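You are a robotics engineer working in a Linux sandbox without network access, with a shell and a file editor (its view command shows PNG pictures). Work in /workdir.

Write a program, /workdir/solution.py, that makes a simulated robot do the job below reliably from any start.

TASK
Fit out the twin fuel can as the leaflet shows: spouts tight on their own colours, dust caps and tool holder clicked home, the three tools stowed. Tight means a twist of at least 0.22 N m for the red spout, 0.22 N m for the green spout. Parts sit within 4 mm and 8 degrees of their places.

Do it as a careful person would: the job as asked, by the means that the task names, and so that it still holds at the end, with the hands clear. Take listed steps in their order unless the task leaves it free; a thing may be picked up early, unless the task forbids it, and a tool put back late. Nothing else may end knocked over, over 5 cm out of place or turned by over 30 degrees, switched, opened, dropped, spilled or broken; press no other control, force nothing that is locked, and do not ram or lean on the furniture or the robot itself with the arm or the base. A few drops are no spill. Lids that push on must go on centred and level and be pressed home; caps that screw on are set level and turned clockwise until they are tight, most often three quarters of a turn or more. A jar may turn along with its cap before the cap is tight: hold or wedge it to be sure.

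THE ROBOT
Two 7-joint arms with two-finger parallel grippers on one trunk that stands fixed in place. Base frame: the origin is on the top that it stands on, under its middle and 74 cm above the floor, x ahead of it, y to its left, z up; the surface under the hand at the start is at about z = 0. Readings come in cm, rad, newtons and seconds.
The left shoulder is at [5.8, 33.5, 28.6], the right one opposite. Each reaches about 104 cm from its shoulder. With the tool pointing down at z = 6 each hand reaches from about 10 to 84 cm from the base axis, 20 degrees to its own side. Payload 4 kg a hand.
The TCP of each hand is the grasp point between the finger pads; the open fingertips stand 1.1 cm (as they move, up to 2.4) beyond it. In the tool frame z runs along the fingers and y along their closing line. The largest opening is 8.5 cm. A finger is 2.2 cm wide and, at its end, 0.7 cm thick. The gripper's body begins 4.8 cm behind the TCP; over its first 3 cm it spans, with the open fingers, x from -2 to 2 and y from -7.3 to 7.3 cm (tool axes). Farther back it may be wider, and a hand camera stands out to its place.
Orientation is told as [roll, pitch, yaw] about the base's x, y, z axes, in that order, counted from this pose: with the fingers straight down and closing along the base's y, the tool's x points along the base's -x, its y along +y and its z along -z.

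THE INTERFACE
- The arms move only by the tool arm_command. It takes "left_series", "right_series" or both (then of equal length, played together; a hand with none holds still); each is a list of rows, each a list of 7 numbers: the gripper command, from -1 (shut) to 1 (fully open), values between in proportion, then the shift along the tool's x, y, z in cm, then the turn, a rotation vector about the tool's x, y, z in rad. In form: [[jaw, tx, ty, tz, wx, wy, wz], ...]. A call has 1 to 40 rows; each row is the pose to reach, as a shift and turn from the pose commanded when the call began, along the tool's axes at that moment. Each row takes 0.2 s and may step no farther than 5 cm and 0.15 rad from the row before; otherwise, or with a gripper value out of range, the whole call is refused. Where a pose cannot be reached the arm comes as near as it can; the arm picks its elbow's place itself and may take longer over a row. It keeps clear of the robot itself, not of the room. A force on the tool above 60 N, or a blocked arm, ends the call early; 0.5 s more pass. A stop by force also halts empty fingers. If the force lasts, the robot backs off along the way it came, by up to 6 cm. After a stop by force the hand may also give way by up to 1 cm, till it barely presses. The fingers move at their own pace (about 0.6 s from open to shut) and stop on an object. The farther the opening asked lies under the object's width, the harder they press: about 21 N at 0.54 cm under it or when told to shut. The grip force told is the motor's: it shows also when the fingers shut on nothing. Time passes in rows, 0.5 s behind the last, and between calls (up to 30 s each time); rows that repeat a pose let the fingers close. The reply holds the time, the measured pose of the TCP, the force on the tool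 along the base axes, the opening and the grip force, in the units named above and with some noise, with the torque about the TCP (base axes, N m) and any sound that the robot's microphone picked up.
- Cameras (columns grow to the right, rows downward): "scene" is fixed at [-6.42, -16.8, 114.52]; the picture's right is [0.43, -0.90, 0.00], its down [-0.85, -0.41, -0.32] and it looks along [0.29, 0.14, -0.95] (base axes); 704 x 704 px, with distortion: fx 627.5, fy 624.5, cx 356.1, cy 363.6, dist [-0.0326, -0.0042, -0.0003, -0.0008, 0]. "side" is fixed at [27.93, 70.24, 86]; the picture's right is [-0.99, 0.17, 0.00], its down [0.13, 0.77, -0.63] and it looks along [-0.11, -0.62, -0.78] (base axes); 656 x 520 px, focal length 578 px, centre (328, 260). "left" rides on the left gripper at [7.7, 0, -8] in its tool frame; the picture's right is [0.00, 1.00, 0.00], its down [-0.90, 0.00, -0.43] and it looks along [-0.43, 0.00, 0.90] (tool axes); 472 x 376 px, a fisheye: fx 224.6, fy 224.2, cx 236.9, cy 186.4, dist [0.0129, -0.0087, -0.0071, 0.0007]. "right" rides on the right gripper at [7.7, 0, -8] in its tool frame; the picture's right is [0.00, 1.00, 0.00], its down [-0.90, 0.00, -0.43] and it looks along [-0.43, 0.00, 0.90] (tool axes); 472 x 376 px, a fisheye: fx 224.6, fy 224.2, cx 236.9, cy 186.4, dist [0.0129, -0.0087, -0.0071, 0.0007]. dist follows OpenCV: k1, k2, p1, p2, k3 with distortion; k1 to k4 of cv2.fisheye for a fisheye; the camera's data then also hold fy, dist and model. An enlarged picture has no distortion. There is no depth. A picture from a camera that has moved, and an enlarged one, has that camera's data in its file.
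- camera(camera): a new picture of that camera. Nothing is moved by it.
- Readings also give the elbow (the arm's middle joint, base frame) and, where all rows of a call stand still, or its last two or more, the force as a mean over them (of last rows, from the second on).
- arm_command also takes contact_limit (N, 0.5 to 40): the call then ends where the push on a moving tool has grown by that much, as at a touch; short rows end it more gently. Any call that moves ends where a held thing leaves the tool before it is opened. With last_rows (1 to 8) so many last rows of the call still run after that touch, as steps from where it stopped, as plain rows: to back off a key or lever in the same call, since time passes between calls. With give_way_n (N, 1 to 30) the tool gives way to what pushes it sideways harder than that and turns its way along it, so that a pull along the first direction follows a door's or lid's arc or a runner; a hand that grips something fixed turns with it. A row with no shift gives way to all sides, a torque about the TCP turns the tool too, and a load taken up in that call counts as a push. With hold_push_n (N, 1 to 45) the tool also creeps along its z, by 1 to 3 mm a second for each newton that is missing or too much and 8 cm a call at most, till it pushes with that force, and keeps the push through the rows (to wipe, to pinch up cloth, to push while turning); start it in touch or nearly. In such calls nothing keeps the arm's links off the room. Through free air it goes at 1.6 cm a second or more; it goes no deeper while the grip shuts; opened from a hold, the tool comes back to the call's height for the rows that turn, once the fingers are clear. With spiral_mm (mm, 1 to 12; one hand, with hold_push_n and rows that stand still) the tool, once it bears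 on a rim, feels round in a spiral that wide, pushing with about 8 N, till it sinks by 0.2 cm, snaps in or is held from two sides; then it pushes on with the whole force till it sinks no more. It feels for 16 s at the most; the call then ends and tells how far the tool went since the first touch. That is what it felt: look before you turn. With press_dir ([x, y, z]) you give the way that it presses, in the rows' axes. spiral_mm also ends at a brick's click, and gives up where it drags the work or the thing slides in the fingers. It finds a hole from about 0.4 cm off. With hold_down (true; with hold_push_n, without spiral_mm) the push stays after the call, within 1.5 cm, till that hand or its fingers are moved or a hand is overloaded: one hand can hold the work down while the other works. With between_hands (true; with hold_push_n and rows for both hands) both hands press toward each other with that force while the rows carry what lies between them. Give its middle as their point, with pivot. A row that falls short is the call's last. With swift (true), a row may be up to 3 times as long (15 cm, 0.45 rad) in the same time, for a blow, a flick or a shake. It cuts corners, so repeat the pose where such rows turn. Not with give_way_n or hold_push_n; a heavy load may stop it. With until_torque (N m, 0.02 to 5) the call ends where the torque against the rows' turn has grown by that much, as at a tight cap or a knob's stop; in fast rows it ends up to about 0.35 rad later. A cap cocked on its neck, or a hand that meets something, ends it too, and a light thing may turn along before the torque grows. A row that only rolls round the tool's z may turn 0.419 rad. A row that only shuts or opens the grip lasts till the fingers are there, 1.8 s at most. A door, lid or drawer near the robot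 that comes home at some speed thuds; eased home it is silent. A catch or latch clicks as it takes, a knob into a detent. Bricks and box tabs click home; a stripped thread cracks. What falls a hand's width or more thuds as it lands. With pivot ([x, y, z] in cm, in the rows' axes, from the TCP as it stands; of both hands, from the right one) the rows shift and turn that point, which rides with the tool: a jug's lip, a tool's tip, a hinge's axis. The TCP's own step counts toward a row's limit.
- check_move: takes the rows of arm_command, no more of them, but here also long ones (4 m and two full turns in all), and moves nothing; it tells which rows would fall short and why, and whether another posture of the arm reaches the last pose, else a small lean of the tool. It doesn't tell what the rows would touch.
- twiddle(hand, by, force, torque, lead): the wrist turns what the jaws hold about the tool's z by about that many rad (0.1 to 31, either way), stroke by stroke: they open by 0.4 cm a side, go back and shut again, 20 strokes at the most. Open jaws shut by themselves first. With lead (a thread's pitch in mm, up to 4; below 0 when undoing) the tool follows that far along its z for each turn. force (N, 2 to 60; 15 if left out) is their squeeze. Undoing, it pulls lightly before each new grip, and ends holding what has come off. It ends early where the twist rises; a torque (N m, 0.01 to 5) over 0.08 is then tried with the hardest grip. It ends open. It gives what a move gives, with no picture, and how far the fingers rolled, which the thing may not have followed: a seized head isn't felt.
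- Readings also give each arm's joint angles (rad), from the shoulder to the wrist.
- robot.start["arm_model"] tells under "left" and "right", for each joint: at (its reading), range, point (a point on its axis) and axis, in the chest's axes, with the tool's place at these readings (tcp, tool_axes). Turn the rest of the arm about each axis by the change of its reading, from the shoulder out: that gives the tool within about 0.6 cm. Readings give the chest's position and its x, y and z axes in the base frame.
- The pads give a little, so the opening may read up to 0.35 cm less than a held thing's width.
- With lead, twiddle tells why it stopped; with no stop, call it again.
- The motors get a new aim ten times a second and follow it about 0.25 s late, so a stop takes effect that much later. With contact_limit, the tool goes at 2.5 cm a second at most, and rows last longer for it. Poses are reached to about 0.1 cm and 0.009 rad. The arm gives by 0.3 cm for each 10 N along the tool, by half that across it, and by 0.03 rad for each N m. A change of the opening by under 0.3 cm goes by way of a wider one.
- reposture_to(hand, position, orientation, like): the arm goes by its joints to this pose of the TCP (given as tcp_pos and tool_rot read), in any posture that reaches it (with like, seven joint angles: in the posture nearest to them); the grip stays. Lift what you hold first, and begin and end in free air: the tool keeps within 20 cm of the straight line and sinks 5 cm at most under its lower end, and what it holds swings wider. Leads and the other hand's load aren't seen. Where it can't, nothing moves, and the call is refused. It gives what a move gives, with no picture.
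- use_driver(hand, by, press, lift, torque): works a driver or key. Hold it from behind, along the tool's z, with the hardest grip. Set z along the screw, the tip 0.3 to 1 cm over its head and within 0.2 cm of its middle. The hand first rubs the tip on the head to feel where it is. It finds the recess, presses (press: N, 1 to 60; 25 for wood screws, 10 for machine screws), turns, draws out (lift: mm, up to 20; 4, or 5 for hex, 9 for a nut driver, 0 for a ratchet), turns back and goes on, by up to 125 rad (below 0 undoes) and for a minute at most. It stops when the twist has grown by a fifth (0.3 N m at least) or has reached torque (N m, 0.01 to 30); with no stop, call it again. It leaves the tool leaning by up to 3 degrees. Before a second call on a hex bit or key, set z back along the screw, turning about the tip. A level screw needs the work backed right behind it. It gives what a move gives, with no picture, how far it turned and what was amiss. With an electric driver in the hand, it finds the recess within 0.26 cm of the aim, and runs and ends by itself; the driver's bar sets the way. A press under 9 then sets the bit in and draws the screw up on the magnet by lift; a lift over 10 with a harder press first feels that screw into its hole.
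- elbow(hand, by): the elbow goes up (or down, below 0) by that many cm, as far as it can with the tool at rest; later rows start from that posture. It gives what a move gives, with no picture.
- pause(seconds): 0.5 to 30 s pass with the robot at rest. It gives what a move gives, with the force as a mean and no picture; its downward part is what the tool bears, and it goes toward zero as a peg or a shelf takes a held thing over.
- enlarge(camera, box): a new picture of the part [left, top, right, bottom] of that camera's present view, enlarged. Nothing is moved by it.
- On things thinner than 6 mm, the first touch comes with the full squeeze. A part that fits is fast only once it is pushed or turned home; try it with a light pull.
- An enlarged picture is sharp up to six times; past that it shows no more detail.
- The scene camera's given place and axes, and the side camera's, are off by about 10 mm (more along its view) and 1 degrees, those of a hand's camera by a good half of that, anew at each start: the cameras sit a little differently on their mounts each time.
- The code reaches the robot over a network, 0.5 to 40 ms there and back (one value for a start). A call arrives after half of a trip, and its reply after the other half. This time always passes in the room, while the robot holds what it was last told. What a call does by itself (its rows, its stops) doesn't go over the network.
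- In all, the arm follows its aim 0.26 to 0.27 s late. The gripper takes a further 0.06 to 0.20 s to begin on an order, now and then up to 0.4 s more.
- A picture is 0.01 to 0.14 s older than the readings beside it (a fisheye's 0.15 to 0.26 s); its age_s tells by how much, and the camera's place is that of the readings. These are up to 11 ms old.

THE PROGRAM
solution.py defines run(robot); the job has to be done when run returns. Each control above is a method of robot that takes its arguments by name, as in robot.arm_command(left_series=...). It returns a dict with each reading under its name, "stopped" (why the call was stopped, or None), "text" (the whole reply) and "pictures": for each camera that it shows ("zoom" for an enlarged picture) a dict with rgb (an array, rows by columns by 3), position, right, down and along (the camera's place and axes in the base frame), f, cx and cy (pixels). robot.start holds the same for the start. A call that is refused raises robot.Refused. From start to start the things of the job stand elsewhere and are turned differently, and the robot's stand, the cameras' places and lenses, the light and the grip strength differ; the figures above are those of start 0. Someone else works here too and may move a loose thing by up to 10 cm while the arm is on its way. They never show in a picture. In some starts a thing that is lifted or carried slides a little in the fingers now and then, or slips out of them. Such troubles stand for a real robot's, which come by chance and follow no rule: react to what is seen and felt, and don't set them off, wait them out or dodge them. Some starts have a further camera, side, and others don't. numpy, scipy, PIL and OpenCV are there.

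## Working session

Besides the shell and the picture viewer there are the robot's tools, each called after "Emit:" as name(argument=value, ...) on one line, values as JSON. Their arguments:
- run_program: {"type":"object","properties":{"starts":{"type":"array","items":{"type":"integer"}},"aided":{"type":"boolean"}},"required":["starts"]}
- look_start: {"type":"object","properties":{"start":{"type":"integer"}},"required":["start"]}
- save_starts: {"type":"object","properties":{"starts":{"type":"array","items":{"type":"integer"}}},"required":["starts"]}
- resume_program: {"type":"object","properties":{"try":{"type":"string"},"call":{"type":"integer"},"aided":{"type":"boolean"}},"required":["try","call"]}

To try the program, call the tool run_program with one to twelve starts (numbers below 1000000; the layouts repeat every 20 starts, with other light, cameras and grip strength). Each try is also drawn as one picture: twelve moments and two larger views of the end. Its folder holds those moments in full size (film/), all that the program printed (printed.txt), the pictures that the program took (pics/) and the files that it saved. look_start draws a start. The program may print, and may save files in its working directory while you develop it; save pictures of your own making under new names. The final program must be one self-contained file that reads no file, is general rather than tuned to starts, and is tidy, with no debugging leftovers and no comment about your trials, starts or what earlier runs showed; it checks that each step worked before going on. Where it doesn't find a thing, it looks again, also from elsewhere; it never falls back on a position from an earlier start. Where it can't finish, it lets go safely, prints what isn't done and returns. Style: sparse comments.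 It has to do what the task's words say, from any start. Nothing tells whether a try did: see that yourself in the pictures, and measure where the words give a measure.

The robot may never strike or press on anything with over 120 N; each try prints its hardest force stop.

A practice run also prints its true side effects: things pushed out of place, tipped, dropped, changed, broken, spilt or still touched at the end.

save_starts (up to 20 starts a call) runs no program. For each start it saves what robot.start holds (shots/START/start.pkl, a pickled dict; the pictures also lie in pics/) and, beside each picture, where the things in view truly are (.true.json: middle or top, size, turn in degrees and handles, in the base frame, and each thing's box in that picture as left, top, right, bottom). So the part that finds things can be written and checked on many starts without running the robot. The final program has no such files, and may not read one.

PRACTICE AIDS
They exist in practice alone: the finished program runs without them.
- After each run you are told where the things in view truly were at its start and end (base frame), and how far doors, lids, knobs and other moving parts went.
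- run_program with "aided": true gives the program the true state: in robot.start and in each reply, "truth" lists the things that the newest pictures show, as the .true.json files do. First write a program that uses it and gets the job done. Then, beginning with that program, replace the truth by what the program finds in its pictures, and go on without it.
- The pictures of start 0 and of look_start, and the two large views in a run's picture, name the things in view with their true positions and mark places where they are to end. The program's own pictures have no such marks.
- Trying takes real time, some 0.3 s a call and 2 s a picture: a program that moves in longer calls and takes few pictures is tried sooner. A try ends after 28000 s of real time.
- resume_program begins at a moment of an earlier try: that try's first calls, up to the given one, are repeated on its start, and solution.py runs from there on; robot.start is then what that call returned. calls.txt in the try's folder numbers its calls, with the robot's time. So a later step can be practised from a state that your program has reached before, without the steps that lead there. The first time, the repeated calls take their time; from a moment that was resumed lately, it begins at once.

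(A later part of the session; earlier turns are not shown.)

```bash
cd /workdir && cat src/70_job.py
```

```text
# ---------------------------------------------------------------- the job

LIFT = 12.0
LOOK_HEIGHT = 4.5
EASING = np.array([0.9, 0.7, 0.5, 0.35, 0.2, 0.05, -0.1, -0.3, -0.6, -1.0, -1.5])
SCREW_PUSH, TIGHTENING_PUSH = 8, 13
TWIST_AIM, TWIST_ENOUGH = 0.38, 0.3
TIGHTENING = 0.3
PULL, STEADYING = 15, 38
CAN_LEEWAY = 4.2
TOOLS = (HOLDER, WEDGE, CRAYON, SPANNER)


class Step:
    """A part, its seat on the can, and how far above the seat the two first meet."""

    def __init__(self, thing, seat, entry):
        self.thing, self.seat, self.entry = thing, seat, entry
        self.attempts = 0
        self.brought = self.fast = False


class Job:
    def __init__(self, robot):
        self.room = room = Room()
        self.hands = Hand(robot, room, "left", 1), Hand(robot, room, "right", -1)
        self.hands[0].other, self.hands[1].other = self.hands[::-1]
        self.scout = Scout(room, *self.hands)
        self.unseen = room.add("unseen things", UNSEEN, None, np.eye(4))
        self.wall, self.leaflet = room.add("wall", WALL), room.add("leaflet", LEAFLET)
        self.can = room.add("can", CAN)
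        self.can_home = None
        self.random, self.unrest = np.random.default_rng(0), 0.0
        self.uses = collections.Counter()
        self.trays = [room.add("blue tray", BLUE_TRAY, "blue"),
                      room.add("tool tray", TOOL_TRAY, "beige")]
        self.steps = []
        for name, shape, colour, height, entry in (
                ("sealing ring", RING, "black", 16.75, 2.45),
                ("strainer", STRAINER, "white", 16.38, 2.85),
                ("spout", SPOUT, None, 17.4, 2.6),
                ("dust cap", CAP, None, 25.85, 1.55)):
            for side, x in NECK_X.items():
                thing = room.add(f"{name} of the {side} side", shape, colour or side)
                self.steps.append(Step(thing, shift(x, 0, height), entry))
        for name, shape, colour, seat, entry in (
                ("tool holder", HOLDER, "black", shift(), 6.7),
                ("wedge", WEDGE, "orange", shift(0, 0, 3.0), 6.8),
                ("crayon", CRAYON, "blue", shift(4.5, 0, 3.05), 6.75),
                ("spanner", SPANNER, "black", shift(-4.5, 0, 0.65), 9.15)):
            self.steps.append(Step(room.add(name, shape, colour), HOLDER_SEAT @ seat, entry))

    def run(self):
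        try:
            self.persist(self.survey)
            for step in self.steps:
                self.persist(self.install, step)
            self.persist(self.put_back, tries=3)
        except Exception as error:
            print("Giving up:", error)
        for hand in self.hands:
            try:
                self.clear(hand)
            except Trouble as trouble:
                print(f"The {hand.name} hand is not clear:", trouble)
        missing = [step.thing.name for step in self.steps if step.thing.seat is None]
        print("Not fitted: " + ", ".join(missing) if missing else "The can is fitted out.")

    def persist(self, action, *arguments, tries=8):
        for remaining in reversed(range(tries)):
            try:
                for hand in self.hands:
                    self.withdraw(hand)
                return action(*arguments)
            except (Trouble, ValueError) as trouble:
                if not remaining:
                    raise
                print("Trying again:", trouble)

    def clear(self, hand):
        self.withdraw(hand)
        if hand.held:
            self.set_down(hand)
        hand.park()

    def withdraw(self, hand):
        """Straight up from among the things; empty fingers open first."""
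        if not hand.held and hand.gap < 0.5:
            hand.open(3.0)
        lifts = np.arange(0, 16.0)
        free = self.room.clearance(hand.tool_balls(shift(z=lifts) @ hand.pose), floor=TRAVEL_FLOOR)
        height = lifts[np.argmax(np.minimum(free, 1.0))]
        if height:
            hand.rise(height)

    def survey(self):
        scout, views = self.scout, []
        for stations in (STATIONS, MORE_STATIONS):
            views += scout.wide_views(stations)
            if scout.identify(self.can, views):
                break
        else:
            raise Trouble("the can is nowhere to be seen")
        for hand in self.hands:
            scout.calibrate(hand, self.can, views)
        self.can_home = self.can.pose
        scout.find_furniture(self.wall, self.leaflet, views)
        things = self.trays + sorted((step.thing for step in self.steps),
                                     key=lambda thing: -np.prod(thing.shape.high - thing.shape.low))
        for thing in things:
            thing.put(None)
        missing = [thing for thing in things if not scout.identify(thing, views)]
        if missing:
            views += scout.wide_views(MORE_STATIONS)
            for thing in missing:
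                scout.identify(thing, views)
        self.unseen.put(None)

    def install(self, step):
        """Takes the step up from wherever its part now is."""
        thing = step.thing
        self.unrest = 0.5 * step.attempts
        step.attempts += 1
        self.find_can()
        hand = next((hand for hand in self.hands if hand.held), None)
        if hand and (hand.held is not thing or step.attempts % 4 == 0):
            self.set_down(hand)
            hand, step.brought = None, False
        if not hand:
            self.locate(step)
        if hand or not self.mounted(step):
            hand = self.place(hand or self.fetch(step), step)
        if thing.shape is SPOUT and not step.fast:
            self.run_down(step)
            hand = self.tighten(step)
        if hand and not self.glance(hand, step):
            self.locate(step)
            if not self.sits(step, 0.5, 0.15):
                step.fast = False
                raise Trouble(f"the {thing.name} does not sit in its place")
        thing.seat = step.seat if step.fast else inv(self.can.pose) @ thing.pose
        thing.put(self.can.pose @ thing.seat)
        self.can.riders.append(thing)

    # Looking

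    def lose_can(self):
        self.can.put(None)
        self.unseen.put(shift(z=7))
        raise Trouble("the can is not where it was")

    def find_can(self):
        if self.can.pose is None:
            self.scout.seek(self.can)
            self.unseen.put(None)
            if self.can_strayed()[0] > CAN_LEEWAY + 1.5:
                self.can_home = self.can.pose

    def can_strayed(self):
        """How far the can is shifted and turned from where it stood."""
        can, home = self.can, self.can_home
        return norm(can.middle() - can.middle(home)), angle_between(can.pose[:3, 0], home[:3, 0])

    def locate(self, step):
        """Makes sure of where the part is; one that was brought to its seat is looked for there."""
        thing = step.thing
        if step.brought:
            thing.put(None)
            if not self.scout.inspect(self.can):
                self.lose_can()
            thing.put(shift(z=0.3) @ self.can.pose @ step.seat)
        doubtful = step.attempts > 1 or step.brought or thing.shape in TOOLS
        if thing.pose is None or doubtful and not self.scout.inspect(thing):
            step.brought = step.fast = False
            self.scout.seek(thing)

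    def seat_near(self, step, pose):
        """The part's seat, turned as much like the pose as its shape allows."""
        seat = self.can.pose @ step.seat
        if step.thing.shape.round:
            return aligned(pose, seat)
        frames = spins_of(step.thing.shape, seat)
        return frames[(frames[:, :3, 0] @ pose[:3, 0]).argmax()]

    def sits(self, step, distance, angle, height=0.0):
        thing = step.thing
        seat = self.seat_near(step, thing.pose)
        off = thing.middle() - thing.middle(seat)
        off[2] -= np.clip(off[2], 0, height)
        return norm(off) < distance and norm(vector_of(inv(seat) @ thing.pose)[3:]) < angle

    def mounted(self, step):
        """Whether the part is on its seat as well as bringing it there again would make it."""
        if step.thing.shape is SPOUT:
            return self.sits(step, 0.7, 0.15, 1.0)
        return self.sits(step, 0.5, 0.15) and (step.fast or step.thing.shape not in (CAP, HOLDER))

    def can_views(self, hand, step):
        mouth = carry(self.can.pose @ step.seat, np.array([[0, 0, step.entry - 0.7]]))[0]
        return [hand.picture(round_about(mouth, 4.5)), self.can_view(hand)]

    def can_view(self, hand):
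        return hand.picture(carry(self.can.pose, grid([-14, 14], [-11, 7], [16])))

    def glance(self, hand, step):
        """Whether the hand that has just let go sees the part in its place."""
        thing, can = step.thing, self.can
        views = [self.scout.picture_of(hand, thing, thing.pose, 1.5), self.can_view(hand)]
        if thing.shape is SPOUT:
            dragged = turn_about(can.pose @ step.seat, span(0.18, 0.015) - 0.15) @ can.pose
            can.put(favourite(self.room, can, views, dragged, 0.25))
        if not self.scout.confirm(can, views, 0.6):
            return False
        seat = self.seat_near(step, thing.pose)
        spread = np.repeat([0.25, 0.05], 3)
        fit = Fit(self.room, thing, views, seat, shift(*thing.middle(seat)), spread)
        thing.put(fit.pose)
        return fit.support > 0.65 and self.sits(step, 0.33, 0.11)

    # Planning

    def present_grip(self, hand):
        grip = Grip(np.eye(4), hand.width, 0.0, 0.0)
        grip.pose = inv(hand.hold)
        return grip

    def ways_in(self, hand, step, grips, slacks=(0.3,)):
        """How the hand can bring the part to within a slack of its seat with each of the grips."""
        frames = compose(shift(z=slacks), spins_of(step.thing.shape, self.can.pose @ step.seat))
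        return reaches(hand, step.thing, frames, grips, (0.9,), step.entry + LOOK_HEIGHT)

    def workable(self, step, picking=False):
        """Whether a hand gets to the part's seat and, with picking, to the part."""
        grips = [COLLAR_GRIP] if step.thing.shape is SPOUT else grips_of(step.thing.shape)
        return (any(any(self.ways_in(hand, step, grips)) for hand in self.hands)
                and (not picking or bool(self.picks(step.thing, LIFT))))

    def picks(self, thing, height, grips=None, swings=STILL):
        """Hands, grips and reaches to pick the thing up, best first; failures vary the order."""
        grips, frames = grips or grips_of(thing.shape), spins_of(thing.shape, thing.pose)
        picks = []
        for hand in self.hands:
            found = reaches(hand, thing, frames, grips, (2.0, 1.1), height, swings)
            picks += [(hand, grip, reach) for grip, reach in zip(grips, found) if reach]
        for _, grip, reach in picks:
            reach.cost += self.uses[thing, grip] + self.random.uniform(0, self.unrest)
        return sorted(picks, key=lambda pick: pick[1].cost + pick[2].cost)

    def handover(self, giver, step, given, ways, margin):
        """The cheapest grip with which the other hand can take the part, and their meeting."""
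        costs = {grip: grip.cost + way.cost + 2 * grip.lean ** 2
                 for grip, way in ways.items() if way}
        for grip in sorted(costs, key=costs.get)[:8]:
            takes = passable(step.thing.shape, given, grip, margin)
            met = len(takes) and meeting(giver, giver.other, given.pose, takes)
            if met:
                return grip, met
        return None

    def landing(self, hand, thing, grip, rests):
        """How the hand can set the thing down on a free spot, in the first rest that works."""
        spots = grid(np.arange(18, 56, 4.0), np.arange(-40, 46, 4.0), [0.0], [0.0])
        size = norm(thing.shape.high - thing.shape.low) / 2
        free = self.room.clearance(spots[:, None], [thing], size + 4, -np.inf) - size
        spots = spots[np.argsort(norm(spots[:, :2] - (38, 0), axis=1) / 10 - free)[:6], :3]
        for rest, slack in itertools.product(rests, (0.3, 0.8, 1.6)):
            spins = np.array([rest, *spins_of(thing.shape, rest)[:2]])
            frames = compose(shift(*spots.T) @ shift(z=slack), turn("z", ring_of(12)), spins)
            reach, = reaches(hand, thing, frames, [grip], (1.1,), LIFT)
            if reach:
                return reach
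        return None

    def choose(self, step):
        """The best pick: straight to the seat, else by the other hand, else by way of the table."""
        thing = step.thing
        grips, picks = grips_of(thing.shape), self.picks(thing, LIFT)
        ways = {hand: dict(zip(grips, self.ways_in(hand, step, grips))) for hand in self.hands}
        direct = {(hand, grip, reach): grip.cost + reach.cost + ways[hand][grip].cost
                  for hand, grip, reach in picks if ways[hand][grip]}
        if min(direct.values(), default=np.inf) > 3.5:
            for hand, grip, reach in picks[:60]:
                if self.handover(hand, step, grip, ways[hand.other], 1.4):
                    return hand, grip, reach
        return min(direct, key=direct.get) if direct else self.pick_for_table(thing, picks)

    def pick_for_table(self, thing, picks):
        for rest in rests_of(thing.shape):
            for hand, grip, reach in picks[:20]:
                if self.landing(hand, thing, grip, [rest]):
                    return hand, grip, reach
        raise Trouble(f"no hand can move the {thing.name}")

    def blocker(self, step):
        """The later step whose loose part keeps the fingers from this one, if there is one."""
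        later = [other for other in self.steps[self.steps.index(step) + 1:]
                 if other.thing.pose is not None]
        later.sort(key=lambda other: norm(other.thing.middle() - step.thing.middle()))
        poses, found = {other: other.thing.pose for other in later[:3]}, None
        for other in poses:
            other.thing.put(None)
            if self.workable(step, True):
                found = other
                break
        for other, pose in poses.items():
            other.thing.put(pose)
        return found

    # Picking up and setting down

    def fetch(self, step):
        thing = step.thing
        if not step.brought and not self.workable(step, step.attempts > 1):
            blocker = self.blocker(step)
            if blocker and self.picks(blocker.thing, LIFT):
                self.set_aside(blocker)
            else:
                self.make_room(step)
        tray = self.astride(thing)
        if tray:
            hand = self.unwedge(thing, tray)
        else:
            hand, grip, reach = self.choose(step)
            self.grasp(hand, thing, grip, reach)
        if step.brought and self.resists(hand):
            step.fast = thing.shape in (CAP, HOLDER)
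            self.let_go(hand)
            raise Trouble(f"the {thing.name} does not come out of its seat")
        step.brought = step.fast = False
        self.lift(hand)
        return hand

    def lift(self, hand):
        """Lifts the held part; a light one that weighs too much is put back."""
        thing, start = hand.held, hand.pose
< truncated lines 336-394 >
...)
        other.park()
        if not hand.held:
            raise Trouble(f"the {thing.name} does not come off the {tray.name}")
        return hand

    def resists(self, hand):
        """Whether the held thing stays put under a light pull."""
        hand.rest()
        return bool(hand.move(shift(z=0.8) @ hand.pose, 0.08, contact_limit=3.5))

    def grasp(self, hand, thing, grip, reach):
        scout = self.scout
        planned, hold = thing.pose, inv(reach.pose) @ thing.pose
        self.uses[thing, grip] += 1
        hand.other.park()
        hand.open(reach.opening)
        hand.travel(reach.joints)
        views = []
        for height in (reach.height,) if grip in NUT_GRIPS else (reach.height, 3.5):
            hand.glide(shift(z=height) @ thing.pose @ inv(hold))
            hand.rest()
            views.append(scout.picture_of(hand, thing, thing.pose, 1.5))
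            if not (scout.confirm(thing, views[-1:], 1.2, known=True)
                    and scout.confirm(thing, views, 0.15, known=True)):
                thing.put(None)
                raise Trouble(f"the {thing.name} is not where it was")
            if norm(thing.middle() - thing.middle(planned)) > 0.8:
                raise Trouble(f"the {thing.name} has moved")
        goal = thing.pose @ inv(hold)
        hand.settle(shift(z=3.5) @ goal, tolerance=0.08)
        if hand.move(goal, 0.4, contact_limit=6) and hand.pose[2, 3] > goal[2, 3] + 0.2:
            raise Trouble(f"the fingers touched on the way to the {thing.name}")
        hand.settle(goal)
        self.take(hand, thing, grip, thing.pose)

    def take(self, hand, thing, grip, pose):
        hold = inv(hand.pose) @ pose
        hand.shut()
        if abs(hand.gap - grip.width) > 0.25 + 0.05 * grip.width:
            hand.open(grip.width + 1.1)
            raise Trouble(f"the fingers missed the {thing.name}")
        if thing.shape.round:
            hold = hold @ turn("z", np.arctan2(-hold[1, 0], hold[1, 1]))
        centre = hold if thing.shape.round else hold @ grip.pose
        hand.held, hand.hold, hand.width = thing, shift(y=-centre[1, 3]) @ hold, hand.gap
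        thing.put(None)

    def let_go(self, hand, height=7):
        thing, pose = hand.held, hand.held_pose()
        hand.open(hand.width + 1.0)
        thing.put(pose)
        hand.rise(height)
        hand.rest()

    def set_down(self, hand):
        thing = hand.held
        rests = [*rests_of(thing.shape), resting(thing.shape, DOWN @ hand.hold)]
        reach = self.landing(hand, thing, self.present_grip(hand), rests)
        if not reach:
            raise Trouble(f"there is no spot to set the {thing.name} down")
        hand.other.park()
        hand.travel(reach.joints)
        hand.glide(shift(z=1.5) @ reach.pose)
        hand.settle(shift(z=1.5) @ reach.pose, tolerance=0.1)
        hand.move(shift(z=-1.8) @ reach.pose, 0.2, contact_limit=3)
        self.let_go(hand, LIFT)
        thing.put(shift(z=-carry(thing.pose, thing.shape.outline)[:, 2].min()) @ thing.pose)

    def set_aside(self, step):
        self.locate(step)
        hand, grip, reach = self.pick_for_table(step.thing, self.picks(step.thing, LIFT))
        self.grasp(hand, step.thing, grip, reach)
        self.lift(hand)
        self.set_down(hand)

    def regrip(self, hand, step):
        self.set_down(hand)
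        step.brought = False
        self.locate(step)
        return self.fetch(step)

    def pass_over(self, giver, step):
        """Gives the part to the other hand, if that can take it to its seat."""
        thing, taker = step.thing, giver.other
        grips = grips_of(thing.shape)
        ways = dict(zip(grips, self.ways_in(taker, step, grips)))
        plan = self.handover(giver, step, self.present_grip(giver), ways, 0.7)
        if not plan:
            return None
        grip, (giving, taking, take) = plan
        taker.park()
        giver.travel(giving)
        taker.open(grip.width + 2)
        taker.travel(taking)
        taker.rest()
        self.scout.feel(giver, taker)
        goal = giver.held_pose() @ take
        taker.glide(goal @ shift(z=-2.5))
        taker.settle(goal @ shift(z=-2.5), tolerance=0.06)
        taker.move(goal, 0.4, contact_limit=6)
        taker.settle(goal)
        self.take(taker, thing, grip, giver.held_pose())
        giver.open(giver.width + 2)
        giver.glide(giver.pose @ BACK)
        giver.rest()
        self.scout.feel(taker, giver)
        giver.park()
        return taker

    def make_room(self, step):
        """Shifts the can a little, so that the remaining seats can be reached."""
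        can, start = self.can, self.can.pose
        remaining = self.steps[self.steps.index(step):]
        goals = shift(*circle(CAN_LEEWAY, 0, step=9)[:, :3].T) @ self.can_home
        free = self.room.clearance(placed(goals, CAN.balls()), [can, *can.riders], 20.0, -np.inf)
        counts = np.zeros(len(goals))
        for number in np.flatnonzero(free > 0.3):
            can.put(goals[number])
            counts[number] = self.workable(step, True) and sum(map(self.workable, remaining))
        can.put(start)
        if not counts.any():
            raise Trouble(f"the {step.thing.name} or its seat is out of reach")
        self.move_can(goals[np.argmax(counts + 0.01 * free)])

    def put_back(self):
        """Brings the can back if the work has shifted or turned it far."""
        self.find_can()
        distance, angle = self.can_strayed()
        if distance > CAN_LEEWAY + 0.4 or angle > 0.42:
            self.move_can(self.can_home)

    def move_can(self, pose):
        picks = self.picks(self.can, 7.0)
        if not picks:
            raise Trouble("no hand reaches the can's handle")
        hand, grip, reach = picks[0]
        self.grasp(hand, self.can, grip, reach)
        goal = pose @ inv(hand.hold)
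        try:
            hand.rise(0.8, 0.3)
            hand.glide(shift(z=0.8) @ goal, 0.4)
            hand.move(goal, 0.2, contact_limit=6)
        except Slipped:
            self.lose_can()
        finally:
            if hand.held:
                self.let_go(hand)
        if not self.scout.inspect(self.can):
            self.lose_can()

    # Fitting

    def place(self, hand, step):
        """Puts the held part on its seat, changing hands or grips where it has to."""
        for _ in range(4):
            way, = self.ways_in(hand, step, [self.present_grip(hand)], (0.3, 0.65))
            if way:
                break
            hand = self.pass_over(hand, step) or self.regrip(hand, step)
        else:
            raise Trouble(f"the {step.thing.name} sits badly in the fingers")
        self.bring(hand, step, way)
        try:
            if step.thing.shape in (CAP, HOLDER):
                self.click(hand, step)
            else:
                enough = 1.3 if step.thing.shape is SPOUT else max(0.9, 0.2 * step.entry)
                self.insert(hand, step, enough)
        finally:
            if hand.held and self.height_of(hand, step) < step.entry:
                self.let_go(hand)
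        return hand

    def aim(self, hand, step, height):
        """The tool's pose with the held part this far above its seat."""
        return shift(z=height) @ self.seat_near(step, hand.held_pose()) @ inv(hand.hold)

    def height_of(self, hand, step):
        return hand.held_pose()[2, 3] - step.seat[2, 3]

    def bring(self, hand, step, way):
        """Brings the held part just above its seat, measured and lined up."""
        hand.other.park()
        hand.travel(way.joints)
        step.brought, views = True, []
        for height in (step.entry + LOOK_HEIGHT, step.entry + 1.2):
            hand.glide(self.aim(hand, step, height))
            hand.rest()
            self.scout.feel(hand)
            views += self.can_views(hand, step)
            if not self.scout.confirm(self.can, views, 0.3 if views[2:] else 1.2):
                self.lose_can()
        self.scout.line_up(self.can, self.can.pose @ step.seat @ shift(z=step.entry), views[::2])
        hand.settle(self.aim(hand, step, step.entry + 1.2), hand.hold[:3, 3], 0.06)

    def push(self, hand, force, steps=np.zeros((4, 6)), **options):
        down = (-hand.pose[2, :3]).tolist()
        return hand.send(steps, hold_push_n=force, press_dir=down, **options)

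    def push_round(self, hand, force, frame, angles):
        """Turns the tool about the frame's z axis while it pushes down."""
        poses = inv(hand.pose) @ turn_about(frame, angles) @ hand.pose
        self.push(hand, force, [vector_of(pose) for pose in poses])

    def lower(self, hand, step, height, force=4):
        """Straight down till the part is this far above its seat or touches; tells how far."""
        goal = shift(z=height - self.height_of(hand, step)) @ hand.pose
        hand.move(goal, 0.2, contact_limit=force)
        return self.height_of(hand, step)

    def ease_in(self, hand, step, enough):
        """Down in small steps, each lined up anew; tells whether the part got past the mouth."""
        for height in step.entry + EASING:
            if height < enough or hand.move(self.aim(hand, step, height), 0.2, contact_limit=2.5):
                break
        return self.height_of(hand, step) < step.entry - 0.45

    def feel_in(self, hand, step, enough):
        """Bears lightly on the neck with the ring and edges it toward the side where it bears."""
        slide = np.zeros(3)
        for _ in range(22):
            self.push(hand, 3, np.outer([0.5, 1, 1, 1], [*slide @ hand.pose[:3, :3], 0, 0, 0]))
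            if self.height_of(hand, step) < enough or norm(hand.force[:2]) > 6:
                return
            x, y, _ = hand.torque_about(hand.held_pose()[:3, 3])
            slide = np.array([-y, x, 0]) * (hand.force[2] > 1) * 0.05 / max(np.hypot(x, y), 0.04)

    def back_out(self, hand, step, reason):
        goal = shift(z=step.entry + 1.2 - self.height_of(hand, step)) @ hand.pose
        hand.move(goal, 0.3, contact_limit=4)
        raise Trouble(f"the {step.thing.name} {reason}")

    def insert(self, hand, step, enough):
        """Lowers the part, feeling for the way in where it catches."""
        if self.ease_in(hand, step, enough) and self.lower(hand, step, -0.3) < enough:
            return
        if step.thing.shape is RING:
            self.feel_in(hand, step, enough)
        else:
            self.push(hand, 6, spiral_mm=3)
        if self.height_of(hand, step) > enough and self.lower(hand, step, -0.3, 5) > enough:
            self.back_out(hand, step, "catches on its way in")

    def click(self, hand, step):
        clicks = hand.clicks
        self.insert(hand, step, 0.9)
        for force in (12, 18):
            self.push(hand, force, np.zeros((6, 6)))
            if hand.clicks > clicks:
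                break
        else:
            self.push(hand, 1, np.zeros((8, 6)))
            if not self.resists(hand):
                self.back_out(hand, step, "does not click home")
        step.fast = True

    def take_spout(self, spout, *choices, swings=STILL):
        """Grips the spout that stands on its neck, with the first choice of grips that works."""
        for grips, height in itertools.product(choices, (LIFT, 6.0)):
            for hand, grip, reach in self.picks(spout, height, grips, swings):
                self.grasp(hand, spout, grip, reach)
                return hand
        raise Trouble(f"no hand can turn the {spout.name}")

    def run_down(self, step):
        """Screws the spout down by its collar, stroke by stroke, until it bears on the ring."""
        hand = self.take_spout(step.thing, [COLLAR_GRIP])
        try:
            turned = 0.0
            while turned < 36:
                ahead = self.free_roll(hand, 1)
                turned += max(ahead, 1.0)
                self.push(hand, SCREW_PUSH)
                pace = 0.2 if self.height_of(hand, step) > 0.45 else 0.1
                if not self.roll(hand, ahead, pace, hold_push_n=SCREW_PUSH, until_torque=0.17):
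                    self.wind_back(hand, step)
                elif self.height_of(hand, step) < 0.45:
                    return
                else:
                    self.roll(hand, -self.free_roll(hand, -1), 0.2, hold_push_n=2)
            if self.height_of(hand, step) > 0.45:
                raise Trouble(f"the thread of the {step.thing.name} does not take")
        finally:
            if hand.held:
                self.let_go(hand)

    def tighten(self, step):
        """Takes the spout by its wide nut and turns it in small steps, measuring the twist."""
        swings = turn_about(step.thing.pose, np.linspace(0, -TIGHTENING, 3))
        hand = self.take_spout(step.thing, NUT_GRIPS, [COLLAR_GRIP], swings=swings)
        axis, twists = self.can.pose @ step.seat, []
        try:
            self.push(hand, TIGHTENING_PUSH)
            for _ in range(round(TIGHTENING / 0.03)):
                self.push_round(hand, TIGHTENING_PUSH, axis, [-0.015, -0.03, -0.03, -0.03])
                twists.append(hand.torque_about(axis[:3, 3])[2])
                hand.rest()
                twists.append(hand.torque_about(axis[:3, 3])[2])
                if len(twists) > 2 and np.mean(twists[-4:]) > TWIST_AIM:
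                    break
            self.push(hand, 2)
            step.fast = np.mean(twists[-4:]) > TWIST_AIM or sorted(twists)[-3] > TWIST_ENOUGH
        finally:
            if hand.held:
                self.let_go(hand, LIFT)
        if not step.fast:
            raise Trouble(f"the {step.thing.name} does not come tight")
        return hand

    def wind_back(self, hand, step):
        """Takes a new grip on the spout, as far back as the wrist goes."""
        thing, angle = hand.held, self.free_roll(hand, -1)
        self.push(hand, 2)
        pose = shift(z=self.height_of(hand, step)) @ self.can.pose @ step.seat
        hand.open(3.6)
        thing.put(pose)
        self.roll(hand, -angle)
        goal = aligned(hand.pose, pose @ COLLAR_GRIP.pose)
        hand.glide(goal)
        hand.settle(goal, tolerance=0.05)
        self.take(hand, thing, COLLAR_GRIP, pose)

    def free_roll(self, hand, sign):
        """How far the tool can roll about its own axis."""
        angles = sign * np.arange(0.2, 5.7, 0.2)
        balls = placed(hand.pose @ turn("z", angles), gripper_balls(3.6))
        good = self.room.clearance(balls) > 0.3
        good &= hand.side * sign * hand.joints[6] + np.abs(angles) < 2.8
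        return 0.2 * np.cumprod(good).sum()

    def roll(self, hand, angle, pace=0.4, **options):
        count = int(abs(angle) / pace) + 1
        for done in range(0, count, 36):
            shares = np.arange(1, min(count - done, 36) + 1) / count
            stopped = hand.send([[0, 0, 0, 0, 0, angle * share] for share in (*shares, shares[-1])],
                                **options)["stopped"]
            if stopped:
                return stopped
        return None


def run(robot):
    Job(robot).run()
```

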